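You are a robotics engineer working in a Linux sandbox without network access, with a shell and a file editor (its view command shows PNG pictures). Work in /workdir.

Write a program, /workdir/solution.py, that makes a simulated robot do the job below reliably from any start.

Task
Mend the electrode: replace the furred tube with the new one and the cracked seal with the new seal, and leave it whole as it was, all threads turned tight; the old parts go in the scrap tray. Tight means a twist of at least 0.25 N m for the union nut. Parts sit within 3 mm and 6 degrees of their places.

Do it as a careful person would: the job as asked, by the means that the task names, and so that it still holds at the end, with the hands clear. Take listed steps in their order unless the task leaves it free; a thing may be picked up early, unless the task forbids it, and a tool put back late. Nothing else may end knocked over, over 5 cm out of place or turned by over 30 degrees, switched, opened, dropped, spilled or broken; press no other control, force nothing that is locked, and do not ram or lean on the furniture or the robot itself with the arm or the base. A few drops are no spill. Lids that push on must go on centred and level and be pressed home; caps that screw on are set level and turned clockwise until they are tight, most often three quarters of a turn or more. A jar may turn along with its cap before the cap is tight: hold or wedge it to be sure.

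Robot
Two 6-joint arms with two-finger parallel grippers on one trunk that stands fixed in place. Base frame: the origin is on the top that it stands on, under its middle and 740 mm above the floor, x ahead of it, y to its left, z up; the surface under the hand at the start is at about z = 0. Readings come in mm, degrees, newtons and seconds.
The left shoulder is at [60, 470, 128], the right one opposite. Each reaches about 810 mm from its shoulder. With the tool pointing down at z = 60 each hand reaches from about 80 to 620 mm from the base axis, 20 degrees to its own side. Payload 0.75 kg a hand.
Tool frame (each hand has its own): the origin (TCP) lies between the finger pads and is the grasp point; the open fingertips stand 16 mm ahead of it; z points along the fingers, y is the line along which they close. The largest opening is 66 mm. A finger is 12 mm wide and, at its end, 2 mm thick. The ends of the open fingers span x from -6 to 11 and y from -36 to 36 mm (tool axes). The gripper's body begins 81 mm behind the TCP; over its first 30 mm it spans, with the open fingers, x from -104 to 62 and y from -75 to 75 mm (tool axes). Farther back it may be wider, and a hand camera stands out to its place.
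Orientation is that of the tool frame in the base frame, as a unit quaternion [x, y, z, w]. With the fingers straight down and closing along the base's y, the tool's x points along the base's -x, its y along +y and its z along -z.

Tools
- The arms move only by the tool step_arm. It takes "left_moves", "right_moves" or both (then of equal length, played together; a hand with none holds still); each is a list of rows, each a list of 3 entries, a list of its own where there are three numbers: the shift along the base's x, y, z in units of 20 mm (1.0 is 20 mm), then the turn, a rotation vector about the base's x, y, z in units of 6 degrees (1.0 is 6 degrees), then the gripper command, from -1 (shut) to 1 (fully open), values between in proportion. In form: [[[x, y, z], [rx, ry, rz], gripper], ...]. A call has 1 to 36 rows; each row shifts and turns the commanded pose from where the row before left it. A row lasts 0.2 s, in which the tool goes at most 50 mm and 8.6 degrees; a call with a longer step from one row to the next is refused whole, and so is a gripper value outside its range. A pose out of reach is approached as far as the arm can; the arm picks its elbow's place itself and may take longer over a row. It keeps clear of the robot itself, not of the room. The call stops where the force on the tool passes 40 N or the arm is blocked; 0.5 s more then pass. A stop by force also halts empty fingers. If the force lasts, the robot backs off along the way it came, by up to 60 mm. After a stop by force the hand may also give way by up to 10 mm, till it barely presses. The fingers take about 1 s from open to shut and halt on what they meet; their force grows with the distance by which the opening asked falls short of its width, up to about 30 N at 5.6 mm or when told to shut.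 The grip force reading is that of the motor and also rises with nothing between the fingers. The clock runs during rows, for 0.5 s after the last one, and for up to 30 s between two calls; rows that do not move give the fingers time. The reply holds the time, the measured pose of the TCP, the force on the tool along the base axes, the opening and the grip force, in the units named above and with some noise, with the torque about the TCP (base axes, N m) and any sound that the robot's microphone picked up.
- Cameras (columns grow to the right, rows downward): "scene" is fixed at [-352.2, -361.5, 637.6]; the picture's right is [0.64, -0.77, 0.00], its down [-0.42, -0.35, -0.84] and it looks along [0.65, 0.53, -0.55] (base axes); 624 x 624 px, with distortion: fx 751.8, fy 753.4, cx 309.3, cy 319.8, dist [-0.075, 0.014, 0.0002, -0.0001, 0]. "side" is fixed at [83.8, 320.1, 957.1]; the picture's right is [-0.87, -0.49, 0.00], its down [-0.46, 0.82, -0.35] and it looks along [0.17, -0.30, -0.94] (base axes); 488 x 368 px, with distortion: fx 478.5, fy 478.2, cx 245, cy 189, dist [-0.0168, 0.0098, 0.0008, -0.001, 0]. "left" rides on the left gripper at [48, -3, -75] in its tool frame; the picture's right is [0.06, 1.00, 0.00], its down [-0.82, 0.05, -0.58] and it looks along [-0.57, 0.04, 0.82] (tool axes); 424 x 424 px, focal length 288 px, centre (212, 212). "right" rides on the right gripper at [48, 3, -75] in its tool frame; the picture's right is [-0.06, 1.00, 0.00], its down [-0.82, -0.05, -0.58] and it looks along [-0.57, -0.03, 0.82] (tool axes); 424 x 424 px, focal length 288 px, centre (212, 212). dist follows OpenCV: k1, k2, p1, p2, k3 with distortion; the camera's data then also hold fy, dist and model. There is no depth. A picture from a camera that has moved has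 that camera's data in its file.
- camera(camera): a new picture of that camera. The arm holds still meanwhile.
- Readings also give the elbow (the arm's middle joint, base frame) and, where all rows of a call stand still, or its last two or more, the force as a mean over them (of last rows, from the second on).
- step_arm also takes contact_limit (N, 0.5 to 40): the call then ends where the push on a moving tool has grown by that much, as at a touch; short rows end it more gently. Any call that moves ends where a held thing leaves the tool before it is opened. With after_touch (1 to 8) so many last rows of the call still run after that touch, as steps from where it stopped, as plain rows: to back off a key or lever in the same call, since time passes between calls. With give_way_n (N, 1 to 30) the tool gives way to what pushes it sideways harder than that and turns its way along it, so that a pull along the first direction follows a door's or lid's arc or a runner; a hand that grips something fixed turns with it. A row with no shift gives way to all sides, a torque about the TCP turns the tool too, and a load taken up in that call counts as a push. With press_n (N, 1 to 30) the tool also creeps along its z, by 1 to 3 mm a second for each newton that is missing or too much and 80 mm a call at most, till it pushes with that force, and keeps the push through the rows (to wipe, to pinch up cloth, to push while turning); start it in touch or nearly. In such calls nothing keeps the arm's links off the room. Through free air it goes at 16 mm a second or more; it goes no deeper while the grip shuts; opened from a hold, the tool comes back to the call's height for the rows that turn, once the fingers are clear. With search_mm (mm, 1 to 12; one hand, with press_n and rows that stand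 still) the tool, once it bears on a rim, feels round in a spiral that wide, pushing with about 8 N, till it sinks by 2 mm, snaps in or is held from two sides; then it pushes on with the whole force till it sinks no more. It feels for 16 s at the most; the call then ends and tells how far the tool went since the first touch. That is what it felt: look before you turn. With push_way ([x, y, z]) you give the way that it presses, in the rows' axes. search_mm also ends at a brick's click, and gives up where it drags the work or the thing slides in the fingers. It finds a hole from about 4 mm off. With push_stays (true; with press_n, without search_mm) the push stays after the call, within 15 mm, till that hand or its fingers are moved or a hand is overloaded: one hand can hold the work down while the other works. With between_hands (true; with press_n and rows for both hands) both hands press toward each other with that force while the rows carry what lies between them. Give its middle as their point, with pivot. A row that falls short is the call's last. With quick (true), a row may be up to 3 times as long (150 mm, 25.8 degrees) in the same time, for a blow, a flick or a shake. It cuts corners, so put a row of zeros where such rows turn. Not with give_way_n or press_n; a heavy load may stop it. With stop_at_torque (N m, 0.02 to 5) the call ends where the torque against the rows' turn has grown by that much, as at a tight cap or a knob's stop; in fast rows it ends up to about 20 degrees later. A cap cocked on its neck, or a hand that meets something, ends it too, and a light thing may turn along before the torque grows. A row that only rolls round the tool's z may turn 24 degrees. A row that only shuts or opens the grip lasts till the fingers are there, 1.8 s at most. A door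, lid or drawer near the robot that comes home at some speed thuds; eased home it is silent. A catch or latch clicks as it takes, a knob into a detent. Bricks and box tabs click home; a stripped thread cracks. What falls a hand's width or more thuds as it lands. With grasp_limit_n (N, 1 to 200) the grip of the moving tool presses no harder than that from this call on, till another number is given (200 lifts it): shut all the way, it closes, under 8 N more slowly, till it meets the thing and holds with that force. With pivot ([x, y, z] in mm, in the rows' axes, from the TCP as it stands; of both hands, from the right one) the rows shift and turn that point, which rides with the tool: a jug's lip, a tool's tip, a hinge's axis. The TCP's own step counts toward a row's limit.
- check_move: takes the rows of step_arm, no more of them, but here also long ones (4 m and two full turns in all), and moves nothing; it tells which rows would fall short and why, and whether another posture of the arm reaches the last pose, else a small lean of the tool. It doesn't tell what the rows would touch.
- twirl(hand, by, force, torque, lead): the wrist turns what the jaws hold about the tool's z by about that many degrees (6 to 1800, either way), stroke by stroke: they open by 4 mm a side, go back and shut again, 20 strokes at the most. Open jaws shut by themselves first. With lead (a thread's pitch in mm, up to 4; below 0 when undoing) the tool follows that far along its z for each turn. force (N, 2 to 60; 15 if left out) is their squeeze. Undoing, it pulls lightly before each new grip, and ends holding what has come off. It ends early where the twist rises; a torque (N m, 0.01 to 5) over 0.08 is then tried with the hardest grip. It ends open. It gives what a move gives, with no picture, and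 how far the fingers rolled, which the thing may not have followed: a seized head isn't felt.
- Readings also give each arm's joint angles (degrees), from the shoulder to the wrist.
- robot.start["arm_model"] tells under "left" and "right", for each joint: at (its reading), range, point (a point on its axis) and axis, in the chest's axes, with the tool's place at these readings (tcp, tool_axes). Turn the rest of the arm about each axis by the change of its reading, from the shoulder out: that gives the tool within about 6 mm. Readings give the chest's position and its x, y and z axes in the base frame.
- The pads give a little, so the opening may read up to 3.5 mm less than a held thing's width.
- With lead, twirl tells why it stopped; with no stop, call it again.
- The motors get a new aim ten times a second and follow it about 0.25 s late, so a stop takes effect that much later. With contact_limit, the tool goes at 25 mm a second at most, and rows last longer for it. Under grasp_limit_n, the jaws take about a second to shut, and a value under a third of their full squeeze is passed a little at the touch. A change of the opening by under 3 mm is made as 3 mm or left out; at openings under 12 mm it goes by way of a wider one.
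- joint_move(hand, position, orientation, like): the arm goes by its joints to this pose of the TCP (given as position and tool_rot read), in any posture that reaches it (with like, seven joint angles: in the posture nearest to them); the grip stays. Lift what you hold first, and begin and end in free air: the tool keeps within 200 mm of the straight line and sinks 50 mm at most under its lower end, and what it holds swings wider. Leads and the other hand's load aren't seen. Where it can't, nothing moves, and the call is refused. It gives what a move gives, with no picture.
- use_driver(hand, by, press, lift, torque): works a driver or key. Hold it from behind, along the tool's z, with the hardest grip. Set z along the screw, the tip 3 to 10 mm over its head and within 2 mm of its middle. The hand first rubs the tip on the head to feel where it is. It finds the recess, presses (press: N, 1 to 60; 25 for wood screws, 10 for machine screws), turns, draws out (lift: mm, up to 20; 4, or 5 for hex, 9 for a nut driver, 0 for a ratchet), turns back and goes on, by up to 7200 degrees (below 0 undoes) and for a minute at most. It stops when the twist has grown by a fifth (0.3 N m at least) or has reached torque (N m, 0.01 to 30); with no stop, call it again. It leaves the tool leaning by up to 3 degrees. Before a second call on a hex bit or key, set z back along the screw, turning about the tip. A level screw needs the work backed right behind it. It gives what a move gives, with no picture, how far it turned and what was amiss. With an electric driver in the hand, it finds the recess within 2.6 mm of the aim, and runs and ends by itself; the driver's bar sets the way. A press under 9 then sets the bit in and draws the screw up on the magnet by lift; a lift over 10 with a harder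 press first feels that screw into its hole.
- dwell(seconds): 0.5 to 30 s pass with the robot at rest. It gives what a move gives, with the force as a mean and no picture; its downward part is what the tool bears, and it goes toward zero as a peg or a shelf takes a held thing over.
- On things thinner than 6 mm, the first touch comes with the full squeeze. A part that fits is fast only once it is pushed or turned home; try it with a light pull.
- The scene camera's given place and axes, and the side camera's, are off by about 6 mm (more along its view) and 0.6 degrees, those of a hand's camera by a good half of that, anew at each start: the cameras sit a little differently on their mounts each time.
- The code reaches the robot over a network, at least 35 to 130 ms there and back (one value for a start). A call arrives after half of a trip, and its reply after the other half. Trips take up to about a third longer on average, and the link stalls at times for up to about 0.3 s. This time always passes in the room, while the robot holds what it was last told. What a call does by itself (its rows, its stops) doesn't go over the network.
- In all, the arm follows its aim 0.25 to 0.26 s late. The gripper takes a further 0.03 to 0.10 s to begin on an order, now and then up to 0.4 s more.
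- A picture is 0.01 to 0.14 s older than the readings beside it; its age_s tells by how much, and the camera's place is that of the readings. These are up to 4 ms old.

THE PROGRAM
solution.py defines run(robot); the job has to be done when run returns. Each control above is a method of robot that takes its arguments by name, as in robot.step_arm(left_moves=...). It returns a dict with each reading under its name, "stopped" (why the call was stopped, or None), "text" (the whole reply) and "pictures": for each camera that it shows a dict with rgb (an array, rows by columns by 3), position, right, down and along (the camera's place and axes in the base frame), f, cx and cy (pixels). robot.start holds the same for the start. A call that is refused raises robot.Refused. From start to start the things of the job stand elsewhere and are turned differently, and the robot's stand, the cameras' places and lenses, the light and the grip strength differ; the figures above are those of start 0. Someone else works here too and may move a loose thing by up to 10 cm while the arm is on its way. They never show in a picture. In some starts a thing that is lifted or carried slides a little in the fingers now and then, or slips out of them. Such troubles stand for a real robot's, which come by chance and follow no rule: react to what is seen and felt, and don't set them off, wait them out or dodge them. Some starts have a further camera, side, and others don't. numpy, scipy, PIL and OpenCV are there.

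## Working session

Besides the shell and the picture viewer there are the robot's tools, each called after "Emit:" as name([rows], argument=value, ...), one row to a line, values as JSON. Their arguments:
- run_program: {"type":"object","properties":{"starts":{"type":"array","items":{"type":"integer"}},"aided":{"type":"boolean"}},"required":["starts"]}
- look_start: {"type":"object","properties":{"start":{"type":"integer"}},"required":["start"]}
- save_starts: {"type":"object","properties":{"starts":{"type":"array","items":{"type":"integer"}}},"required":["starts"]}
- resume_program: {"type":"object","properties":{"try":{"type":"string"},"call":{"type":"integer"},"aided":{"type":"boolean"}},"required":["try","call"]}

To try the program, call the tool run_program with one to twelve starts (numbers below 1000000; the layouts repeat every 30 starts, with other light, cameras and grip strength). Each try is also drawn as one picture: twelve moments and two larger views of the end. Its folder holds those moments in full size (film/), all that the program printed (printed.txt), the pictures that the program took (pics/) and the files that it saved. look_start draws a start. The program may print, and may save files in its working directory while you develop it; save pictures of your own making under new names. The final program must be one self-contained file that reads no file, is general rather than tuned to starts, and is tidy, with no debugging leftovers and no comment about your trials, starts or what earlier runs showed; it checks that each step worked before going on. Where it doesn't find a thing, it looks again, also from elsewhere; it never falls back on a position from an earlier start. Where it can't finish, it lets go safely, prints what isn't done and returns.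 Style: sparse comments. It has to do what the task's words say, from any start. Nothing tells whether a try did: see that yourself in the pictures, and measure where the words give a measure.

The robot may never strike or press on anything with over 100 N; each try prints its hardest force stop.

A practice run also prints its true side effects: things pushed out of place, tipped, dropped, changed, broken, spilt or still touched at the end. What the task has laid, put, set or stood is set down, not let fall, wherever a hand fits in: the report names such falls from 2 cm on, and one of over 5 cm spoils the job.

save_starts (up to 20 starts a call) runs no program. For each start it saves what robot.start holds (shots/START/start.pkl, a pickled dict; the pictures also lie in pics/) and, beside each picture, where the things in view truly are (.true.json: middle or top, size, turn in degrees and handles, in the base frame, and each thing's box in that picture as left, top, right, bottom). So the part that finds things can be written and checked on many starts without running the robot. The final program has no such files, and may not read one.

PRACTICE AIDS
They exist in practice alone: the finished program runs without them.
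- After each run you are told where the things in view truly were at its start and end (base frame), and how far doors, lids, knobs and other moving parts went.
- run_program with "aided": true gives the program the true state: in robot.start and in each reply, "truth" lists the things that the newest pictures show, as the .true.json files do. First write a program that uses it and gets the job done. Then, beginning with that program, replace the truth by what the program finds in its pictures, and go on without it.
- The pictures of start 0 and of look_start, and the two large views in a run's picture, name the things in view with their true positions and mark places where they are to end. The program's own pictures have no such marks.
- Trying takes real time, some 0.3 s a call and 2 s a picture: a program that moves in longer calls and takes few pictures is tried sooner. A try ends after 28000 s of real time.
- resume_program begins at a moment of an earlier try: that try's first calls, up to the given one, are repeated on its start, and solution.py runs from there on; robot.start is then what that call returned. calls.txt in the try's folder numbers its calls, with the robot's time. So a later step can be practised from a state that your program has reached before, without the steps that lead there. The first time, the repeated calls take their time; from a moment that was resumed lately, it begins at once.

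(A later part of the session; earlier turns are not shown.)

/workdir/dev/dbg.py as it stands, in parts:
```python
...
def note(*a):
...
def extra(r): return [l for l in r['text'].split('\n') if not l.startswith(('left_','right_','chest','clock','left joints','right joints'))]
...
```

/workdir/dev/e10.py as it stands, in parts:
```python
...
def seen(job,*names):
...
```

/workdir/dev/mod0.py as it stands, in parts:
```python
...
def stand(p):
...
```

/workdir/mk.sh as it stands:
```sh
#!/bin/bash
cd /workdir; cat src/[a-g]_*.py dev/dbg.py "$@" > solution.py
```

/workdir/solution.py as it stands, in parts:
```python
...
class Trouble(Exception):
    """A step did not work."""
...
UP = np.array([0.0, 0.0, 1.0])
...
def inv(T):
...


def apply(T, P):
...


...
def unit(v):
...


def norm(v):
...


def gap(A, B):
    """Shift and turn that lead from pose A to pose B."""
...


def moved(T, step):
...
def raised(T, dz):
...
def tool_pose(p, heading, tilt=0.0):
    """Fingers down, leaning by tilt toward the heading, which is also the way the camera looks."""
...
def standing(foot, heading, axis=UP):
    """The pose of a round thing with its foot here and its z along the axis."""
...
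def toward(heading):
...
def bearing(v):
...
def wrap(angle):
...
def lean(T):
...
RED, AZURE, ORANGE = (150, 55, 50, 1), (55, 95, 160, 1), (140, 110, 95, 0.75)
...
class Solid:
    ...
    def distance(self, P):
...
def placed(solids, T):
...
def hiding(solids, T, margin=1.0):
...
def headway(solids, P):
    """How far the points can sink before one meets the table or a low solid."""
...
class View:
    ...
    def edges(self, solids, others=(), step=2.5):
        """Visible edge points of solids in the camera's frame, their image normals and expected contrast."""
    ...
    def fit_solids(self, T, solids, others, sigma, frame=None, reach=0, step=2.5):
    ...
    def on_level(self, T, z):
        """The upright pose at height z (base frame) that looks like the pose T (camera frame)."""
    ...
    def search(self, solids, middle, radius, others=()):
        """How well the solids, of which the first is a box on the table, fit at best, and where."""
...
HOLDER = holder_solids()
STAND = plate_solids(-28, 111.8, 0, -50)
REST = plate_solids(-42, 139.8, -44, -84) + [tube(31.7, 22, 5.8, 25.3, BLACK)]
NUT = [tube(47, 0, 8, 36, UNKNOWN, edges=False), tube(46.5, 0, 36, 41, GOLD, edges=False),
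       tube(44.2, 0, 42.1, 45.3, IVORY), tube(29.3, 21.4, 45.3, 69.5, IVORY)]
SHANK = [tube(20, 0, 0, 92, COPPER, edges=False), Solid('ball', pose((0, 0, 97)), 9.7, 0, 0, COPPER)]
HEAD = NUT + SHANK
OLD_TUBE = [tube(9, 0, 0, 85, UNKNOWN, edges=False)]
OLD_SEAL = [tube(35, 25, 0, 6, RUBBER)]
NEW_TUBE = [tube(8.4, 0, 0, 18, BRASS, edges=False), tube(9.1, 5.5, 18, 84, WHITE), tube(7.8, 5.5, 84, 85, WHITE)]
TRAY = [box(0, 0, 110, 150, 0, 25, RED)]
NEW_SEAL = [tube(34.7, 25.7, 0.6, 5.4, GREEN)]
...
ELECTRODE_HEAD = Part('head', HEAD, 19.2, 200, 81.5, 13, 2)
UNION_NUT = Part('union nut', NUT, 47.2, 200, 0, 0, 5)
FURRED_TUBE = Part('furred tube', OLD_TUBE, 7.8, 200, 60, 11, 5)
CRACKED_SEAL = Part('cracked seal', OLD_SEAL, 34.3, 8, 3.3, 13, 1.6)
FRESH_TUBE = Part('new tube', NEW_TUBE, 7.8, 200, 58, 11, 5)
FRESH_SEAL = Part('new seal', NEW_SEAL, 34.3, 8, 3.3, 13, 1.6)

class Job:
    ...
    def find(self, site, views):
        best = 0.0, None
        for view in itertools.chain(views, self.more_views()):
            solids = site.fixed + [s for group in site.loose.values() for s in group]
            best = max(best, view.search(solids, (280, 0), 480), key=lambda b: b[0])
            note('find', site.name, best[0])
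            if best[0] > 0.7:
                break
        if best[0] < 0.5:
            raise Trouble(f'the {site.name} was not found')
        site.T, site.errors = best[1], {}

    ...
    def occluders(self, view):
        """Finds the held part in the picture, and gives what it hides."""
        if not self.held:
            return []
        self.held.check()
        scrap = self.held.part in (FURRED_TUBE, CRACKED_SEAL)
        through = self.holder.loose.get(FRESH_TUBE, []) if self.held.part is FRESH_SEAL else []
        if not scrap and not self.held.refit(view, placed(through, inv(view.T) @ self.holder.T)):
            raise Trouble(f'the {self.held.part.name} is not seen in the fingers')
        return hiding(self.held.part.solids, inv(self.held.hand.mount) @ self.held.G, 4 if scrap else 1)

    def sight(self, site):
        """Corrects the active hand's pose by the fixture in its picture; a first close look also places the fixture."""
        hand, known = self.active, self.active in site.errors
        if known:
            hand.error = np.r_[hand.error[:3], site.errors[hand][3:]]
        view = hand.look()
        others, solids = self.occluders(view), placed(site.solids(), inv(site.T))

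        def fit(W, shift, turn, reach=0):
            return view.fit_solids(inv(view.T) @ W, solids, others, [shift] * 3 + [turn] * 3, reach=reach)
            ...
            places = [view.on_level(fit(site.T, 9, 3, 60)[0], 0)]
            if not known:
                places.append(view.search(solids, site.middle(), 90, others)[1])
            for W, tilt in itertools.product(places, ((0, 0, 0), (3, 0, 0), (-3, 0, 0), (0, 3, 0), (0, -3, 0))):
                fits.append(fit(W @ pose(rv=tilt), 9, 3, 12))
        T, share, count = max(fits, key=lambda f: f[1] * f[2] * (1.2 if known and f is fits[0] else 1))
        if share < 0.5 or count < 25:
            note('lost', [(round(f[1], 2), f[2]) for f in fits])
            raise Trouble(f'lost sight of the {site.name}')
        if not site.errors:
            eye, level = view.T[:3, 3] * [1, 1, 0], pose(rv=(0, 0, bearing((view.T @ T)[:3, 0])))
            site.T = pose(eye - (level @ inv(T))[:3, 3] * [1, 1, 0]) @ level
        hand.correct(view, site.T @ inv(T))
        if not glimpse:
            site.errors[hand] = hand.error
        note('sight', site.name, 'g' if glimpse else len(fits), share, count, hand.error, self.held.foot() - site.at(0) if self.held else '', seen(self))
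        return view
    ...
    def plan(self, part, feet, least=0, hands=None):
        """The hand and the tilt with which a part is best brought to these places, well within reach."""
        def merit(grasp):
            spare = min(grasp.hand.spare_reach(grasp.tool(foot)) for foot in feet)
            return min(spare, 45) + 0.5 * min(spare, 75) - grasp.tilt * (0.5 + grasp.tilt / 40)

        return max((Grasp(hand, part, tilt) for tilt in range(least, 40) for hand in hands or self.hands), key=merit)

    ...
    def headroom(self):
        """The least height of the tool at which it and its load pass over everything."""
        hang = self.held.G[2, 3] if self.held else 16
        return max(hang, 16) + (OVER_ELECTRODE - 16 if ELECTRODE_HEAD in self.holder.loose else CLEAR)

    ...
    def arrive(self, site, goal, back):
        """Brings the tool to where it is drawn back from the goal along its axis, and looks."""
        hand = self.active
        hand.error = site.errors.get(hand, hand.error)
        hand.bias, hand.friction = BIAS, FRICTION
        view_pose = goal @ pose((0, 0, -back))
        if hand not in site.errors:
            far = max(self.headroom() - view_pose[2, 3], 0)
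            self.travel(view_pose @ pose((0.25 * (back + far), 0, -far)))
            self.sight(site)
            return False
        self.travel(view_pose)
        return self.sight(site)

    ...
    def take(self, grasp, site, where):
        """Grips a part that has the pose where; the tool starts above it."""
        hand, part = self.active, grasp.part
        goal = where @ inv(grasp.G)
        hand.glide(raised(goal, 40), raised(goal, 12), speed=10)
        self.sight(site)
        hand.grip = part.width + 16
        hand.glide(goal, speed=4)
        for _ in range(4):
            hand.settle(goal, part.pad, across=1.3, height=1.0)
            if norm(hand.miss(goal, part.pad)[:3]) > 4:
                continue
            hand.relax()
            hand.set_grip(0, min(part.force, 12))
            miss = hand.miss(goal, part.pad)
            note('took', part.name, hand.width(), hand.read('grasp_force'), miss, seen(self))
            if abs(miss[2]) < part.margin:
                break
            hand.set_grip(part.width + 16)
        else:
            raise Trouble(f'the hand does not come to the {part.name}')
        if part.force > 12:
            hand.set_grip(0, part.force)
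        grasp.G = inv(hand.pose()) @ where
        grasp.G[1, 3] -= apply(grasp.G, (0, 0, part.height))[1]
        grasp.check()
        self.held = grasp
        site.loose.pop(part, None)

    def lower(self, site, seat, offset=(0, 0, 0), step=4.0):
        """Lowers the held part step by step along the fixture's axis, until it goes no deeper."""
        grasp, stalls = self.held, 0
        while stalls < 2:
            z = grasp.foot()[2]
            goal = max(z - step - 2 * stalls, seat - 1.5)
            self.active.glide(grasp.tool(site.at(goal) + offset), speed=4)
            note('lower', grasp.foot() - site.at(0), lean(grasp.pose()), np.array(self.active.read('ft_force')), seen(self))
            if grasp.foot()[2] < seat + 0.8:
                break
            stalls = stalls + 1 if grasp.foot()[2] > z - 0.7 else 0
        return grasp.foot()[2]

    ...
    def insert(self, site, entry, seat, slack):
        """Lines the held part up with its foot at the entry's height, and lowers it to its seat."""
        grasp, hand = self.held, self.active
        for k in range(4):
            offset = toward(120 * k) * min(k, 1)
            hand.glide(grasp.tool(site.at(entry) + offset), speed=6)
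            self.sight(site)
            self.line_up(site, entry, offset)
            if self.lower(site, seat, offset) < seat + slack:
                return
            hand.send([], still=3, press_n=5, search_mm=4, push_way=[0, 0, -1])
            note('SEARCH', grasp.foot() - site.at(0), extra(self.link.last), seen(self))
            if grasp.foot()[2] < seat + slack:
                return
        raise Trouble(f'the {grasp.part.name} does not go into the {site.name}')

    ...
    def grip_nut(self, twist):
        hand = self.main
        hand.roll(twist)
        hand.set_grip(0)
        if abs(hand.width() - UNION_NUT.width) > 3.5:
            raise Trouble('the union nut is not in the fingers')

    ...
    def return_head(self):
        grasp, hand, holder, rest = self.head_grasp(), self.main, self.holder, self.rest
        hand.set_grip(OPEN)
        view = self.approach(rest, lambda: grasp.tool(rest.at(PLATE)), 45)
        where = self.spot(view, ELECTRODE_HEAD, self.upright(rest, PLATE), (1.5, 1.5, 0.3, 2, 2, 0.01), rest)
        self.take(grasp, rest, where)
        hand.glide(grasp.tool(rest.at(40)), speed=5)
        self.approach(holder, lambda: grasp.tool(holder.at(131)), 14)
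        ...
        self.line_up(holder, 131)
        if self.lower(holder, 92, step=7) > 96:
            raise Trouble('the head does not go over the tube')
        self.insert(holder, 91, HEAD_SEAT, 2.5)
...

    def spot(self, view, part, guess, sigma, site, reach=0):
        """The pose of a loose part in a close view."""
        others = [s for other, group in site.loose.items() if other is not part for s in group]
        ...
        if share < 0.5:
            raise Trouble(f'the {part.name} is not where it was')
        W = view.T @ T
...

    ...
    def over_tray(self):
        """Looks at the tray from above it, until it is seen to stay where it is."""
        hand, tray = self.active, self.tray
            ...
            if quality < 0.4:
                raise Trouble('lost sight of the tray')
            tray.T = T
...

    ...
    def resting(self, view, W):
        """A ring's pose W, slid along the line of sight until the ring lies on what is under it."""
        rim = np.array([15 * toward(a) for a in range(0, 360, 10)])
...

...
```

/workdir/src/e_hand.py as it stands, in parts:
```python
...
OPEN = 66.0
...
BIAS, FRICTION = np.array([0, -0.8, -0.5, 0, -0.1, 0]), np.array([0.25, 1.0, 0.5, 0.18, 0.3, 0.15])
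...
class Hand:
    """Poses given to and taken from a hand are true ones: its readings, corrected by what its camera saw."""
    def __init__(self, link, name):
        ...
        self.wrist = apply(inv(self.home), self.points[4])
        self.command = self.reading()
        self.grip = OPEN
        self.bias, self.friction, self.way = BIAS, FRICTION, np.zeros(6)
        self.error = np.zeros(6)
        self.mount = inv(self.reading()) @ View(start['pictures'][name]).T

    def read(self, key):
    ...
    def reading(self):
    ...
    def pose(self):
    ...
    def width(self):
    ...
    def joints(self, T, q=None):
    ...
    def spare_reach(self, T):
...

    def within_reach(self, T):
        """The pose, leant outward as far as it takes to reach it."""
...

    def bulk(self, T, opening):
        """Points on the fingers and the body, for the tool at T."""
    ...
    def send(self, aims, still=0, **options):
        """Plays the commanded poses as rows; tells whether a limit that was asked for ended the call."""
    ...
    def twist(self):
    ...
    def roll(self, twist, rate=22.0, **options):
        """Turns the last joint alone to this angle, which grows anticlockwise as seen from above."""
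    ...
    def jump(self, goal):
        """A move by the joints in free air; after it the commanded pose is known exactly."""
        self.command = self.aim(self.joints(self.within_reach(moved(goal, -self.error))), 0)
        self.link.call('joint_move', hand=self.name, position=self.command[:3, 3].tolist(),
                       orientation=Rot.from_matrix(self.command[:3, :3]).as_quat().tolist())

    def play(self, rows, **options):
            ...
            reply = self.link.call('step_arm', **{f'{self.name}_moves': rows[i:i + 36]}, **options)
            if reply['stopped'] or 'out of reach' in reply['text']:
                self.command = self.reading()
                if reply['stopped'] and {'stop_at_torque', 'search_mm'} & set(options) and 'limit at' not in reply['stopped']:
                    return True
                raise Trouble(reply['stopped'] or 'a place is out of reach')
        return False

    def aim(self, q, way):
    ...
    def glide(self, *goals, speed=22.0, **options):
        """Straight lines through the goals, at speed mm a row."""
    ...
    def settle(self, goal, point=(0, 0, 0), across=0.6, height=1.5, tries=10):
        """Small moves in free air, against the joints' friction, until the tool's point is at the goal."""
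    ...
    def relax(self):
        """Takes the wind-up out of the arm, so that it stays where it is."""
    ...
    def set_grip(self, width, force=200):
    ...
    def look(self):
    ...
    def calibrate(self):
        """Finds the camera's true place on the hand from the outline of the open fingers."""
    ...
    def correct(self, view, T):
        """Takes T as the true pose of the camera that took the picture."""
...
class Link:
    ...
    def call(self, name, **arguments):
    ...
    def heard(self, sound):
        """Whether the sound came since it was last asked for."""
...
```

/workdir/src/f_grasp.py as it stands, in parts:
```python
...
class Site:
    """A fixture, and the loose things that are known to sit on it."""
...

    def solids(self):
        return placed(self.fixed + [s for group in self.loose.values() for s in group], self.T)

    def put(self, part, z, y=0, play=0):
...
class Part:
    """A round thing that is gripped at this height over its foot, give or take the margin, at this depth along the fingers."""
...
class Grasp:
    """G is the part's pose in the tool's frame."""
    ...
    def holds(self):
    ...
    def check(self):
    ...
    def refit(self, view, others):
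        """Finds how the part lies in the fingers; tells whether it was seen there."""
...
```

```bash
cd /workdir && rm -rf src_old && cp -r src src_old && python - <<'E'
p='src/e_hand.py'; s=open(p).read()
def rep(a,b):
    global s
    assert s.count(a)==1,a
    s=s.replace(a,b)
rep("""        self.command = self.reading()
        self.grip = OPEN
""","""        self.command, self.command_known = self.reading(), False
        self.grip = OPEN
""")
rep("""    def within_reach(self, T):""","""    def ease(self, T):
        \"\"\"How far the arm is from being stretched out or folded up.\"\"\"
        return min(self.spare_reach(T), 420 - self.spare_reach(T))

    def within_reach(self, T):""")
rep("""        self.command = self.aim(self.joints(self.within_reach(moved(goal, -self.error))), 0)
        self.link.call('joint_move', hand=self.name, position=self.command[:3, 3].tolist(),
                       orientation=Rot.from_matrix(self.command[:3, :3]).as_quat().tolist())
""","""        q = self.joints(self.within_reach(moved(goal, -self.error)))
        aim = self.aim(q, 0)
        reply = self.link.call('joint_move', hand=self.name, position=aim[:3, 3].tolist(),
                               orientation=Rot.from_matrix(aim[:3, :3]).as_quat().tolist(), like=np.insert(q, 2, 0).tolist())
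        self.command, self.command_known = (self.reading(), False) if reply['stopped'] else (aim, True)
        if reply['stopped']:
            raise Trouble(reply['stopped'])
""")
rep("""            if reply['stopped'] or 'out of reach' in reply['text']:
                self.command = self.reading()
                if reply['stopped'] and {'stop_at_torque', 'search_mm'} & set(options) and 'limit at' not in reply['stopped']:
                    return True
                raise Trouble(reply['stopped'] or 'a place is out of reach')
        return False
""","""            stopped, short = reply['stopped'], 'out of reach' in reply['text']
            if stopped or short or 'press_n' in options:
                left = norm(gap(self.reading(), self.command)[:3])
                self.command, self.command_known = self.reading(), False
                if stopped and ('limit at' in stopped or 'left the tool' in stopped or not options):
                    raise Trouble(stopped)
                if short and left > 20:
                    raise Trouble('a place is out of reach')
                return bool(stopped)
        return False
""")
open(p,'w').write(s)

p='src/f_grasp.py'; s=open(p).read()
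rep("""    def solids(self):
        return placed(self.fixed + [s for group in self.loose.values() for s in group], self.T)
""","""    def model(self, without=None):
        return self.fixed + [s for part, group in self.loose.items() if part is not without for s in group]

    def solids(self):
        return placed(self.model(), self.T)
""")
open(p,'w').write(s)
E
cat > src/g_job.py <<'E'
# ---------------------------------------------------------------- the job

# Heights of a part's foot above the table.
HEAD_SEAT, TUBE_SEAT, SEAL_SEAT, PLATE, RAILS, TRAY_FLOOR = 66, 40, 82, 5.8, 14, 4
NUT_TRAVEL, NUT_GRIP, CLEAR, OVER_ELECTRODE = 7, 110, 140, 215
SEAL_PLACE = -50
TIGHT = 0.42

ELECTRODE_HEAD = Part('head', HEAD, 19.2, 200, 81.5, 13, 2)
UNION_NUT = Part('union nut', NUT, 47.2, 200, 0, 0, 5)
FURRED_TUBE = Part('furred tube', OLD_TUBE, 7.8, 200, 60, 11, 5)
CRACKED_SEAL = Part('cracked seal', OLD_SEAL, 34.3, 8, 3.3, 13, 1.6)
FRESH_TUBE = Part('new tube', NEW_TUBE, 7.8, 200, 58, 11, 5)
FRESH_SEAL = Part('new seal', NEW_SEAL, 34.3, 8, 3.3, 13, 1.6)


class Job:
    def __init__(self, robot):
        self.link = Link(robot)
        self.hands = [Hand(self.link, 'left'), Hand(self.link, 'right')]
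        self.holder, self.stand = Site('holder', HOLDER), Site('stand', STAND)
        self.rest, self.tray = Site('rest', REST), Site('tray', TRAY)
        self.active = self.held = self.main = None
        # Where each part was last standing.
        self.places = {ELECTRODE_HEAD: (self.holder, HEAD_SEAT, 0), FURRED_TUBE: (self.holder, TUBE_SEAT, 0),
                       CRACKED_SEAL: (self.holder, SEAL_SEAT, 0), FRESH_TUBE: (self.stand, PLATE, 0),
                       FRESH_SEAL: (self.stand, RAILS, SEAL_PLACE)}
        self.rise_of_nut, self.tube_place, self.litter = 0.0, None, 0.0

    def attempt(self, step, tries=4):
        """Runs a step; after a mishap it is run again from the state that is then found."""
        for tries_left in reversed(range(tries)):
            try:
                if tries_left < tries - 1:
                    self.recover()
                return step()
            except Trouble as trouble:
                note('RETRY', trouble, seen(self, ''))
                if not tries_left:
                    raise

    def recover(self):
        hand = self.active
        if hand:
            hand.send([], still=2)
            if self.held and not self.held.holds():
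                self.held = None
            if not self.held:
                hand.relax()
                hand.set_grip(min(hand.width() + 16, OPEN))
            self.rise()

    # -------- looking

    def park(self, hand, radius=240, swing=35):
        side = np.sign(hand.shoulder[1])
        hand.jump(tool_pose(hand.shoulder * [1, 1, 0] + radius * toward(-swing * side) + 320 * UP, -swing * side))

    def fixed_views(self):
        names = [name for name in self.link.robot.start['pictures'] if name not in ('left', 'right')]
        return [View(self.link.call('camera', camera=name)['pictures'][name]) for name in names]

    def more_views(self):
        free = [hand for hand in self.hands if not (self.held and self.held.hand is hand)]
        for (radius, swing), hand in itertools.product(((240, 35), (330, 50), (280, 75), (400, 80)), free):
            self.park(hand, radius, swing)
            view = hand.look()
            self.park(hand)
            yield view

    def find(self, site, views):
        best = 0.0, None
        for view in itertools.chain(views, self.more_views()):
            best = max(best, view.search(site.model(), (280, 0), 480), key=lambda b: b[0])
            note('find', site.name, best[0])
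            if best[0] > 0.7:
                break
        if best[0] < 0.45:
            raise Trouble(f'the {site.name} was not found')
        site.T, site.errors = best[1], {}

    def find_again(self, site):
        self.rise()
        self.park(self.active)
        self.find(site, self.fixed_views())

    def survey(self):
        self.holder.put(ELECTRODE_HEAD, HEAD_SEAT)
        self.stand.put(FRESH_TUBE, PLATE)
        for hand in self.hands:
            self.park(hand)
            if not hand.calibrate():
                self.park(hand, 280, 75)
                hand.calibrate()
                self.park(hand)
        views = self.fixed_views()
        for site in (self.holder, self.stand, self.tray, self.rest):
            self.find(site, views)
        self.stand.put(FRESH_SEAL, RAILS, SEAL_PLACE, play=10)
        self.main = self.plan(ELECTRODE_HEAD, [self.holder.at(CLEAR), self.rest.at(CLEAR)]).hand
        grasp = self.head_grasp()
        self.approach(self.rest, lambda: grasp.tool(self.rest.at(31)), 20)

    def occluders(self, view):
        """Finds the held part in the picture, and gives what it hides."""
        if not self.held:
            return []
        self.held.check()
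        scrap = self.held.part in (FURRED_TUBE, CRACKED_SEAL)
        through = self.holder.loose.get(FRESH_TUBE, []) if self.held.part is FRESH_SEAL else []
        found = not scrap and self.held.refit(view, placed(through, inv(view.T) @ self.holder.T))
        return hiding(self.held.part.solids, inv(self.held.hand.mount) @ self.held.G, 1 if found else 4)

    def sight(self, site):
        """Corrects the active hand's pose by the fixture in its picture; a first close look also places the fixture."""
        hand, known = self.active, self.active in site.errors
        if known:
            hand.error = np.r_[hand.error[:3], site.errors[hand][3:]]
        view = hand.look()
        others, solids = self.occluders(view), site.model()

        def fit(W, shift, turn, reach):
            return view.fit_solids(inv(view.T) @ W, solids, others, [shift] * 3 + [turn] * 3, reach=reach)

        # A glimpse of the fixture tells where the hand is, but not how it leans.
        glimpse = known and len(view.edges(placed(site.solids(), inv(view.T)), others)[0]) < 140
        fits = [fit(site.T, 6, 0.12 if glimpse else 2, reach) for reach in (0, 24)]
        if not known or not glimpse and max(f[1] for f in fits) < 0.6:
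            places = [view.on_level(fit(site.T, 9, 3, 60)[0], 0)]
            if not known:
                places.append(view.search(solids, site.middle(), 90, others)[1])
            for W, tilt in itertools.product(places, ((0, 0, 0), (3, 0, 0), (-3, 0, 0), (0, 3, 0), (0, -3, 0))):
                fits.append(fit(W @ pose(rv=tilt), 9, 3, 12))
        T, share, count = max(fits, key=lambda f: f[1] * f[2] * (1.1 if known and f is fits[0] else 1))
        if share < 0.45 or count < 25:
            note('lost', [(round(f[1], 2), f[2]) for f in fits])
            if glimpse:
                return view
            self.find_again(site) if not site.errors else site.errors.pop(hand, None)
            raise Trouble(f'lost sight of the {site.name}')
        if not site.errors:
            eye, level = view.T[:3, 3] * [1, 1, 0], pose(rv=(0, 0, bearing((view.T @ T)[:3, 0])))
            site.T = pose(eye - (level @ inv(T))[:3, 3] * [1, 1, 0]) @ level
        hand.correct(view, site.T @ inv(T))
        if not glimpse:
            site.errors[hand] = hand.error
        note('sight', site.name, 'g' if glimpse else len(fits), share, count, hand.error, self.held.foot() - site.at(0) if self.held else '', seen(self))
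        return view

    def spot(self, view, part, guesses, sigma, site, reach=0):
        """The pose of a loose part in a close view."""
        others = site.model(without=ELECTRODE_HEAD if part is UNION_NUT else part)
        others = placed(others[len(site.fixed) if part is FRESH_SEAL else 0:], inv(view.T) @ site.T)
        showing = view.showing(part.solids)
        fits = [showing.fit_solids(T, part.solids, others, sigma, frame=T, reach=reach, step=1.5)
                for T in (inv(view.T) @ guess for guess in guesses)]
        T, share, count = max(fits, key=lambda f: f[1] * f[2])
        W = view.T @ T
        note('spot', part.name, share, count, W[:3, 3] - site.at(0), lean(W), seen(self))
        if share < 0.45 or count < 15:
            raise Trouble(f'the {part.name} is not where it was')
        return standing(W[:3, 3], self.active.outward(W[:3, 3]), W[:3, 2])

    # -------- moving

    def plan(self, part, feet, least=0, hands=None):
        """The hand and the tilt with which a part is best brought to these places, well within reach."""
        def merit(grasp):
            spare = min(grasp.hand.spare_reach(grasp.tool(foot)) for foot in feet)
            return min(spare, 45) + 0.5 * min(spare, 75) - grasp.tilt * (0.5 + grasp.tilt / 40)

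        return max((Grasp(hand, part, tilt) for tilt in range(least, 40) for hand in hands or self.hands), key=merit)

    def clearance(self, hand, T, opening, sites):
        points = hand.bulk(T, opening)
        return min(solid.distance(points) for site in sites for solid in site.solids())

    def use(self, hand):
        if self.active not in (None, hand):
            self.rise()
            self.park(self.active)
        self.active = hand

    def headroom(self):
        """The least height of the tool at which it and its load pass over everything."""
        hang = self.held.G[2, 3] if self.held else 16
        return max(hang, 16) + (OVER_ELECTRODE - 16 if self.places[ELECTRODE_HEAD][0] is self.holder and not self.held else CLEAR)

    def rise(self):
        hand = self.active
        if hand.pose()[2, 3] < self.headroom() - 5:
            hand.glide(raised(hand.pose(), self.headroom() - hand.pose()[2, 3]), speed=14)
        if not hand.command_known:
            hand.jump(hand.pose())

    def travel(self, goal):
        self.rise()
        self.active.glide(raised(goal, max(self.headroom() - goal[2, 3], 0)))
        if goal[2, 3] < self.headroom():
            self.active.glide(goal, speed=14)

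    def approach(self, site, goal_of, back):
        """Brings the tool to where it is drawn back from the goal along its axis, and looks."""
        hand = self.active
        hand.error = site.errors.get(hand, hand.error)
        hand.bias, hand.friction = BIAS, FRICTION
        if not self.held and hand.grip < OPEN:
            self.rise()
            hand.set_grip(OPEN)
        if hand not in site.errors:
            T = goal_of() @ pose((0, 0, -back))
            far = max(self.headroom() - T[2, 3], 0)
            self.travel(T @ pose((0.25 * (back + far), 0, -far)))
            self.sight(site)
        self.travel(goal_of() @ pose((0, 0, -back)))
        return self.sight(site)

    def take(self, grasp, site, where, lift=0):
        """Grips a part that has the pose where; the tool starts above it."""
        hand, part = self.active, grasp.part
        goal = raised(where @ inv(grasp.G), lift)
        hand.glide(raised(goal, 40), raised(goal, 12), speed=10)
        self.sight(site)
        hand.grip = part.width + 16
        hand.glide(goal, speed=4)
        for _ in range(4):
            hand.settle(goal, part.pad, across=1.3, height=1.0)
            if norm(hand.miss(goal, part.pad)[:3]) > 4:
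                continue
            hand.relax()
            hand.set_grip(0, min(part.force, 12))
            miss = hand.miss(goal, part.pad)
            note('took', part.name, hand.width(), hand.read('grasp_force'), miss, seen(self))
            if abs(miss[2]) < part.margin:
                break
            hand.set_grip(part.width + 16)
        else:
            hand.command_known = False
            raise Trouble(f'the hand does not come to the {part.name}')
        grasp.check()
        if part.force > 12:
            hand.set_grip(0, part.force)
        grasp.G = inv(hand.pose()) @ where
        grasp.G[1, 3] -= apply(grasp.G, (0, 0, part.height))[1]
        self.held = grasp
        site.loose.pop(part, None)

    def lower(self, site, seat, offset=(0, 0, 0), step=4.0):
        """Lowers the held part step by step along the fixture's axis, until it goes no deeper."""
        grasp, stalls = self.held, 0
        while stalls < 2:
            z = grasp.foot()[2]
            goal = max(z - step - 2 * stalls, seat - 1.5)
            self.active.glide(grasp.tool(site.at(goal) + offset), speed=4)
            note('lower', grasp.foot() - site.at(0), lean(grasp.pose()), np.array(self.active.read('ft_force')), seen(self))
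            if grasp.foot()[2] < seat + 0.8:
                break
            stalls = stalls + 1 if grasp.foot()[2] > z - 0.7 else 0
        return grasp.foot()[2]

    def line_up(self, site, z, offset=(0, 0, 0), across=0.7):
        grasp, hand = self.held, self.active
        hand.glide(grasp.tool(site.at(z + 1) + offset), speed=6)
        self.sight(site)
        for _ in range(3):
            hand.settle(grasp.tool(site.at(z) + offset), grasp.G[:3, 3], across=across, height=2)
            self.sight(site)
            if norm((grasp.foot() - site.at(z) - offset)[:2]) < across + 0.5 and lean(grasp.pose()) < 2.5:
                break

    def insert(self, site, entry, seat, slack):
        """Lines the held part up with its foot at the entry's height, and lowers it to its seat."""
        grasp, hand = self.held, self.active
        for k in range(3):
            offset = toward(180 * k) * min(k, 1)
            self.line_up(site, entry, offset)
            if self.lower(site, seat, offset) < seat + slack:
                return
            hand.send([], still=3, press_n=5, search_mm=4, push_way=[0, 0, -1])
            note('SEARCH', grasp.foot() - site.at(0), extra(self.link.last), seen(self))
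            if grasp.foot()[2] < seat + slack:
                return
        raise Trouble(f'the {grasp.part.name} does not go into the {site.name}')

    def let_go(self, opening=OPEN):
        self.held.check()
        self.active.relax()
        self.active.set_grip(self.held.part.width + 8, 200)
        self.held = None
        if opening > self.active.grip:
            self.active.set_grip(opening)

    def leave(self, site, z, play, opening=OPEN):
        part = self.held.part
        self.let_go(opening)
        self.places[part] = site, z, 0
        site.put(part, z, play=play)

    def upright(self, site, z, y=0):
        return standing(site.at(z, y), self.active.outward(site.at(z, y)))

    # -------- the union nut

    def onto_nut(self):
        self.use(self.main)
        hand, holder = self.main, self.holder

        def at(z):
            return tool_pose(holder.at(z), hand.outward(holder.at(z)))

        self.approach(holder, lambda: at(NUT_GRIP), OVER_ELECTRODE - NUT_GRIP)
        hand.glide(at(OVER_ELECTRODE - 20), at(135), speed=12)
        self.sight(holder)
        hand.glide(at(NUT_GRIP), speed=6)
        hand.settle(at(NUT_GRIP))
        hand.relax()

    def grip_nut(self, twist):
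        hand = self.main
        hand.roll(twist)
        hand.set_grip(0)
        if abs(hand.width() - UNION_NUT.width) > 3.5:
            raise Trouble('the union nut is not in the fingers')

    def place_nut(self, rise):
        self.rise_of_nut = rise
        shank = HEAD_SEAT + (rise if rise > NUT_TRAVEL + 2 else 0)
        self.holder.loose[ELECTRODE_HEAD] = placed(NUT, pose((0, 0, HEAD_SEAT + rise))) + placed(SHANK, pose((0, 0, shank)))

    def look_at_nut(self, expected, rises=(0, 2.5, 5, 7, 10, 14, 19)):
        """How far the nut stands above its tight place; the hand starts over it."""
        hand, holder = self.main, self.holder
        hand.roll(0)
        hand.glide(tool_pose(holder.at(max(140, hand.pose()[2, 3])), hand.outward(holder.at(0)), 12), speed=10)
        self.place_nut(expected)
        guesses = [self.upright(holder, HEAD_SEAT + rise) for rise in rises]
        W = self.spot(self.sight(holder), UNION_NUT, guesses, (0.3, 0.3, 4, 0.3, 0.3, 0.01), holder)
        self.place_nut(W[2, 3] - HEAD_SEAT)
        note('nut', self.rise_of_nut, seen(self, 'nut'))
        return self.rise_of_nut

    def undo_nut(self):
        hand = self.main
        self.onto_nut()
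        for _ in range(int((NUT_TRAVEL - self.rise_of_nut) / 1.7) + 1):
            self.grip_nut(-160)
            hand.roll(160)
            hand.set_grip(OPEN)
        if self.look_at_nut(NUT_TRAVEL) < NUT_TRAVEL - 0.9:
            raise Trouble('the union nut is still on its thread')

    def tighten_nut(self):
        hand = self.main
        self.onto_nut()
        for stroke in range(8):
            self.grip_nut(160)
            stopped = hand.roll(-140, 22 if self.rise_of_nut - 1.7 * stroke > 3 else 12, stop_at_torque=0.25)
            note('stroke', stopped, hand.twist(), np.array(hand.read('torque')), extra(self.link.last), seen(self, 'nut'))
            for _ in range(5 * stopped):
                if hand.read('torque')[2] < TIGHT:
                    hand.roll(hand.twist() - 6)
                    note('nip', hand.twist(), np.array(hand.read('torque')), np.array(hand.read('ft_force')), extra(self.link.last))
            tight = hand.read('torque')[2] >= TIGHT
            hand.relax()
            hand.set_grip(OPEN)
            if tight:
                break
        home = self.look_at_nut(0) < 1
        if tight and not home:
            self.undo_nut()
        if not (tight and home):
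            raise Trouble('the union nut does not go home')

    # -------- the head

    def head_grasp(self):
        self.use(self.main)
        return self.plan(ELECTRODE_HEAD, [self.holder.at(131)], 12, [self.main])

    def spot_head(self, view):
        guesses = [self.upright(self.rest, PLATE + more) for more in (0, 6, 19.5)]
        return self.spot(view, ELECTRODE_HEAD, guesses, (1.5, 1.5, 2, 2, 2, 0.01), self.rest)

    def fetch_head(self):
        grasp, hand, (site, z, _) = self.head_grasp(), self.main, self.places[ELECTRODE_HEAD]
        if site is self.holder:
            if ELECTRODE_HEAD not in site.loose or norm(hand.pose()[:3, 3] - site.at(150)) > 40:
                self.approach(site, lambda: grasp.tool(site.at(z)), 25)
                self.look_at_nut(NUT_TRAVEL)
            where = self.upright(site, z + (self.rise_of_nut if self.rise_of_nut > NUT_TRAVEL + 2 else 0))
        else:
            where = self.spot_head(self.approach(site, lambda: grasp.tool(site.at(z)), 45))
        self.take(grasp, site, where)
        hand.glide(grasp.tool(site.at(z + 25)), speed=5)
        hand.glide(grasp.tool(site.at(CLEAR)), speed=10)

    def press_tip(self):
        if self.link.heard('pop'):
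            self.main.send([], still=4, press_n=12, push_way=[0, 0, -1])

    def park_head(self):
        hand, holder, rest = self.main, self.holder, self.rest
        if not self.held:
            self.fetch_head()
        grasp = self.held
        holder.put(FURRED_TUBE, TUBE_SEAT, play=2)
        holder.put(CRACKED_SEAL, SEAL_SEAT)
        self.approach(rest, lambda: grasp.tool(rest.at(31)), 30)
        self.insert(rest, 31, PLATE, 3)
        self.press_tip()
        self.leave(rest, PLATE, play=3)
        hand.glide(hand.pose() @ pose((0, 0, -45)), speed=12)
        W = self.spot_head(self.sight(rest))
        if W[2, 3] > PLATE + 4 or lean(W) > 6:
            raise Trouble('the head does not stand in its rest')

    def return_head(self):
        holder = self.holder
        if not self.held:
            self.fetch_head()
        grasp = self.held
        self.approach(holder, lambda: grasp.tool(holder.at(131)), 14)
        self.line_up(holder, 131)
        if self.lower(holder, 92, step=7) > 96:
            raise Trouble('the head does not go over the tube')
        self.insert(holder, 91, HEAD_SEAT, 2.5)
        self.press_tip()
        holder.loose = {}
        self.leave(holder, HEAD_SEAT, play=0)
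        if self.look_at_nut(NUT_TRAVEL) > NUT_TRAVEL + 2:
            raise Trouble('the head is not down in the holder')

    # -------- the old parts

    def over_tray(self):
        """Looks at the tray from above it, until it is seen to stay where it is."""
        hand, tray = self.active, self.tray
        for _ in range(5):
            middle = tray.at(12)
            self.travel(tool_pose(middle, hand.outward(middle), 25) @ pose((0, 0, -215)))
            view = hand.look()
            quality, T = view.search(TRAY, middle, 130, self.occluders(view))
            note('tray', quality, T[:3, 3] if quality else '', seen(self, 'tray'))
            if quality < 0.4:
                self.find_again(tray)
                continue
            tray.T = T if T[:3, 0] @ tray.T[:3, 0] > 0 else T @ pose(rv=(0, 0, 180))
            if norm(tray.at(12) - middle) < 20:
                return view
        raise Trouble('lost sight of the tray')

    def check_tray(self, part):
        """Looks whether more of the tray's floor is covered than before."""
        self.rise()
        self.active.set_grip(OPEN)
        x, y = np.meshgrid(np.arange(-46, 47.0), np.arange(-66, 67.0))
        tones = self.over_tray().tones(RED, apply(self.tray.T, np.dstack([x, y, 0 * x + 9])))
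        litter = float((tones < 0.55 * np.nanmedian(tones)).sum())
        note('litter', litter, self.litter, np.nanmedian(tones), np.isnan(tones).mean(), seen(self, 'tray', 'furred', 'cracked'))
        if litter < self.litter + 120:
            raise Trouble(f'the {part.name} is not in the tray')
        self.litter = litter

    def fetch_scrap(self, part, lift):
        holder, z = self.holder, self.places[part][1]
        grasp = self.plan(part, [holder.at(z), self.tray.at(0) * 0.9 + holder.at(0) * 0.1])
        self.use(grasp.hand)
        self.approach(holder, lambda: grasp.tool(holder.at(z)), 55)
        self.take(grasp, holder, self.upright(holder, z))
        grasp.hand.glide(grasp.tool(holder.at(z + lift)), speed=7)

    def tube_path(self, heading, side):
        """Poses of the tool that set the tube's foot on the tray's floor and lay the tube over."""
        grasp, hand = self.held, self.active
        end = apply(self.tray.T, (side, 0, TRAY_FLOOR + 3)) + 42 * toward(heading)

        def tool(angle, tilt, lift):
            pad = end + grasp.part.height * (UP * np.cos(np.radians(angle)) - toward(heading) * np.sin(np.radians(angle)))
            return tool_pose(pad + lift * UP, heading, tilt) @ pose(-grasp.part.pad)

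        tilts = range(max(grasp.tilt + 15, 28), 60)
        tilt = next((t for t in tilts if hand.spare_reach(tool(t - grasp.tilt, t, 10)) > 25), 60)
        first = tilt - grasp.tilt
        over = [tool(first, tilt, 70) @ pose((0, 0, -30)), tool(first, tilt, 15)]
        return over + [tool(angle, tilt, -3) for angle in np.linspace(first, 78, 6)]

    def scrap_tube(self):
        if not self.held:
            self.fetch_scrap(FURRED_TUBE, 55)
        hand, tray = self.active, self.tray
        self.over_tray()

        def merit(choice):
            path = self.tube_path(*choice)
            room = self.clearance(hand, path[-1], 20, (self.stand, self.holder, self.rest))
            turn = abs(wrap(choice[0] - hand.outward(tray.at(0))))
            return 3 * min(min(map(hand.ease, path)), 25) + 2 * min(room, 25) - turn / 4 - (turn > 110) * 100

        headings = [bearing(tray.T[:3, 1]) + end + turn for end in (0, 180) for turn in range(-20, 21, 5)]
        heading, self.tube_place = max(itertools.product(headings, (-16, 16)), key=merit)
        path = self.tube_path(heading, self.tube_place)
        self.travel(path[0])
        hand.glide(path[1])
        hand.glide(*path[2:], speed=5)
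        note('laid', heading - hand.outward(tray.at(0)), hand.width(), hand.pose()[:3, 3], path[-1][:3, 3], seen(self, 'furred', 'tray'))
        self.let_go(0)
        hand.glide(hand.pose() @ pose((0, 0, -50)), speed=10)
        self.check_tray(FURRED_TUBE)

    def scrap_seal(self):
        if not self.held:
            self.fetch_scrap(CRACKED_SEAL, 18)
        grasp, hand, tray = self.held, self.active, self.tray
        self.over_tray()
        places = [apply(tray.T, (-9 * np.sign(self.tube_place), y, TRAY_FLOOR)) for y in (-20, 20)]
        place = max(places, key=lambda p: hand.ease(grasp.tool(p)))
        hand.glide(grasp.tool(place + 45 * UP))
        hand.glide(grasp.tool(place + 2 * UP), speed=5)
        note('laid', hand.width(), grasp.foot(), seen(self, 'cracked', 'furred', 'tray'))
        self.let_go(0)
        self.check_tray(CRACKED_SEAL)

    # -------- the new parts

    def spot_tube(self, view, site, z):
        guesses = [self.upright(site, z + more) for more in (0, 6, 12, 19.5)]
        return self.spot(view, FRESH_TUBE, guesses, (0.7, 0.7, 4, 2, 2, 0.01), site)

    def fetch_tube(self):
        site, z, _ = self.places[FRESH_TUBE]
        grasp = self.plan(FRESH_TUBE, [self.holder.at(70), site.at(z)])
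        self.use(grasp.hand)
        where = self.spot_tube(self.approach(site, lambda: grasp.tool(site.at(z)), 60), site, z)
        self.take(grasp, site, where)
        grasp.hand.glide(raised(grasp.hand.pose(), 30), speed=6)

    def fit_tube(self):
        if not self.held:
            self.fetch_tube()
        grasp, hand, holder = self.held, self.active, self.holder
        self.approach(holder, lambda: grasp.tool(holder.at(92)), 14)
        self.line_up(holder, 93, across=1.5)
        self.insert(holder, 70, TUBE_SEAT, 4)
        self.leave(holder, TUBE_SEAT, play=2)
        hand.glide(raised(hand.pose(), 50), speed=10)
        W = self.spot_tube(self.sight(holder), holder, TUBE_SEAT)
        if W[2, 3] > TUBE_SEAT + 3 or lean(W) > 5:
            raise Trouble('the new tube is not down in its seat')

    def resting(self, view, W, site):
        """A ring's pose W, slid along the line of sight until the ring lies on what is under it."""
        rim = np.array([15 * toward(a) for a in range(0, 360, 10)])
        ray = W[:3, 3] - view.T[:3, 3]
        for z in np.arange(22, -1, -0.25):
            T = pose(ray * (z - W[2, 3]) / ray[2]) @ W
            if headway(placed(site.fixed, site.T), apply(T, rim)) <= 0:
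                break
        return T

    def spot_seal(self, view, site, guess):
        if site is self.holder:
            return self.spot(view, FRESH_SEAL, [guess], (4, 4, 1.5, 8, 8, 0.01), site, 30)
        for sigma, reach in (((8, 8, 4, 8, 8, 0.01), 60), ((2, 2, 0.1, 8, 8, 0.01), 0)):
            guess = self.resting(view, self.spot(view, FRESH_SEAL, [guess], sigma, site, reach), site)
        note('rests', guess[:3, 3] - site.at(0), lean(guess))
        return guess

    def ring_grip(self, grasp, where, site):
        """The ring's pose, turned about its axis so that the fingers have room, and how much higher they must stay."""
        hand, foot, fixed = grasp.hand, where[:3, 3], placed(site.fixed, site.T)

        def merit(choice):
            T = raised(grasp.tool(foot, hand.outward(foot) + choice[0], where[:3, 2]), choice[1])
            points = np.vstack([hand.bulk(T, grasp.part.width + more) for more in (0, 8, 16)])
            room = min(self.clearance(hand, T, grasp.part.width + 16, (self.holder, self.tray)),
                       headway(fixed, points) + 3, fixed[1].distance(points))
            return 10 * min(room, 3) + min(hand.spare_reach(T), 50) - abs(choice[0]) / 6 - 6 * choice[1]

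        turn, lift = max(itertools.product(range(-90, 91, 15), (0, 1, 2)), key=merit)
        note('heading', turn, lift, merit((turn, lift)), grasp.tilt)
        return standing(foot, hand.outward(foot) + turn, where[:3, 2]), lift

    def seal_grasp(self):
        site, z, y = self.places[FRESH_SEAL]
        return self.plan(FRESH_SEAL, [self.holder.at(86), site.at(z, y)], 0, [self.active] if site is self.holder else None)

    def fetch_seal(self):
        (site, z, y), grasp = self.places[FRESH_SEAL], self.seal_grasp()
        self.use(grasp.hand)
        view = self.approach(site, lambda: grasp.tool(site.at(z, y / 2)), 80 if y else 50)
        where, lift = self.spot_seal(view, site, self.upright(site, z, y)), 0
        if site is not self.holder:
            where, lift = self.ring_grip(grasp, where, site)
        self.take(grasp, site, where, lift)
        grasp.hand.glide(raised(grasp.hand.pose(), 20), speed=6)

    def seal_off_seat(self):
        """Looks at the seal on the holder; gives the way in which it hangs over, in mm, or None if it is seated."""
        hand, holder = self.active, self.holder
        hand.glide(raised(hand.pose(), 10), speed=5)
        hand.grip = OPEN
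        hand.glide(self.seal_grasp().tool(holder.at(SEAL_SEAT + 25)), speed=6)
        W = self.spot_seal(self.sight(holder), holder, self.upright(holder, SEAL_SEAT))
        off = (W[:3, 3] - holder.at(0))[:2]
        if norm(off) < 1.3 and lean(W) < 3.5 and W[2, 3] < SEAL_SEAT + 1.5:
            return None
        return norm(off) * unit(off + 12 * W[:2, 2])

    def nudge_seal(self, off):
        """Pushes the seal's overhanging side in with one finger, until the seal drops round the collar."""
        grasp, hand, holder = self.seal_grasp(), self.active, self.holder
        outward = hand.outward(holder.at(0))
        T = grasp.tool(holder.at(SEAL_SEAT + 1.5), outward + np.clip((bearing(off) - outward) % 180 - 90, -50, 50))
        side = np.sign(T[:2, 1] @ off)
        hand.grip = grasp.part.width + 16
        hand.glide(raised(T, 12), T, speed=5)
        hand.settle(T, grasp.part.pad, across=1.3, height=1.0)
        hand.glide(T @ pose((0, -10.5 * side, 0)), speed=2)
        note('pushed', (bearing(off) - outward) % 180 - 90, hand.miss(T @ pose((0, -10.5 * side, 0)), grasp.part.pad), np.array(hand.read('ft_force')))
        hand.glide(T, speed=5)

    def fit_seal(self):
        if not self.held:
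            self.fetch_seal()
        grasp, holder = self.held, self.holder
        self.approach(holder, lambda: grasp.tool(holder.at(132)), 14)
        self.line_up(holder, 133, across=2)
        self.line_up(holder, 88)
        self.lower(holder, SEAL_SEAT)
        self.leave(holder, SEAL_SEAT, play=2, opening=0)
        for nudges_left in reversed(range(4)):
            off = self.seal_off_seat()
            if off is None:
                return
            if norm(off) > 6 or not nudges_left:
                raise Trouble('the new seal is not in its seat')
            self.nudge_seal(off)

    def stand_back(self):
        self.rise()
        self.park(self.active)
E
sed -n '/^_c2/,/^@wrapped/p' dev/e10.py | sed '$d' > dev/seen.py
cat > dev/e11.py <<'E'
@wrapped
def run(robot):
    job=Job(robot)
    for step in (job.survey,job.undo_nut,job.park_head,job.scrap_tube,job.scrap_seal,job.fit_tube,job.fit_seal):
        note('=====',step.__name__,job.link.last['clock']); job.attempt(step)
    rng=np.random.default_rng(int(abs(robot.start['left_position'][0])*10))
    holder=job.holder
    for k in range(8):
        note('===== trial',k)
        def trial():
            hand=job.active; grasp=job.seal_grasp()
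            hand.set_grip(OPEN)
            hand.glide(grasp.tool(holder.at(115)))
            job.take(grasp,holder,job.spot_seal(job.sight(holder),holder,job.upright(holder,SEAL_SEAT)))
            offset=toward(rng.uniform(0,360))*rng.uniform(1.2,2.5)
            hand.glide(grasp.tool(holder.at(92)),speed=4)
            job.line_up(holder,88,offset); job.lower(holder,SEAL_SEAT,offset)
            job.leave(holder, SEAL_SEAT, play=2, opening=0)
            for n in range(4):
                off=job.seal_off_seat()
                note('TRIAL',k,n,off,seen(job,'new seal'))
                if off is None: break
                job.nudge_seal(off)
        job.attempt(trial,2)
    print('done')
E
printf '#!/bin/bash\ncd /workdir; cat src/[a-h]_*.py dev/dbg.py dev/seen.py "$@" > solution.py\n' > mk.sh; ./mk.sh dev/e11.py; python -c "import ast;ast.parse(open('solution.py').read())"; grep -h "STOP" runs/02[24]*/notes.txt | cut -d' ' -f2- | sed 's/[0-9.]\+/N/g' | sort | uniq -c
```

```text
      3 STOP step_arm stopped in row N (left hand): the held thing left the tool; the commanded pose is now the measured one
      6 STOP step_arm stopped in row N (left hand): the torque grew by the amount asked; the commanded pose is now the measured one
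      1 STOP step_arm stopped in row N (right hand): the held thing left the tool; the commanded pose is now the measured one
```

```bash
cd /workdir && cat > dev/ed.py <<'E'
class Ed:
    def __init__(s,p): s.p='/workdir/src/'+p; s.s=open(s.p).read()
    def __call__(s,a,b):
        assert s.s.count(a)==1,(s.s.count(a),a)
        s.s=s.s.replace(a,b); open(s.p,'w').write(s.s)
E
cd dev && python - <<'E'
from ed import Ed
e=Ed('e_hand.py')
e("""                if stopped and ('limit at' in stopped or 'left the tool' in stopped or not options):
""","""                asked = {'stop_at_torque', 'search_mm'} & set(options)
                if stopped and ('limit at' in stopped or 'left the tool' in stopped or not asked):
""")
e=Ed('g_job.py')
e("""            if self.held and not self.held.holds():
                self.held = None
""","""            if self.held and not self.held.holds():
                site, z, y = self.places[self.held.part]
                site.put(self.held.part, z, y, play=4)
                self.held = None
""")
e("""            if ELECTRODE_HEAD not in site.loose or norm(hand.pose()[:3, 3] - site.at(150)) > 40:
                self.approach(site, lambda: grasp.tool(site.at(z)), 25)
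                self.look_at_nut(NUT_TRAVEL)
            where = self.upright(site, z + (self.rise_of_nut if self.rise_of_nut > NUT_TRAVEL + 2 else 0))
""","""            self.approach(site, lambda: grasp.tool(site.at(z)), 25)
            rise = self.look_at_nut(NUT_TRAVEL)
            where = self.upright(site, z + (rise if rise > NUT_TRAVEL + 2 else 0))
""")
E
cd ..; ./mk.sh dev/e11.py
```

```text
(no output)
```

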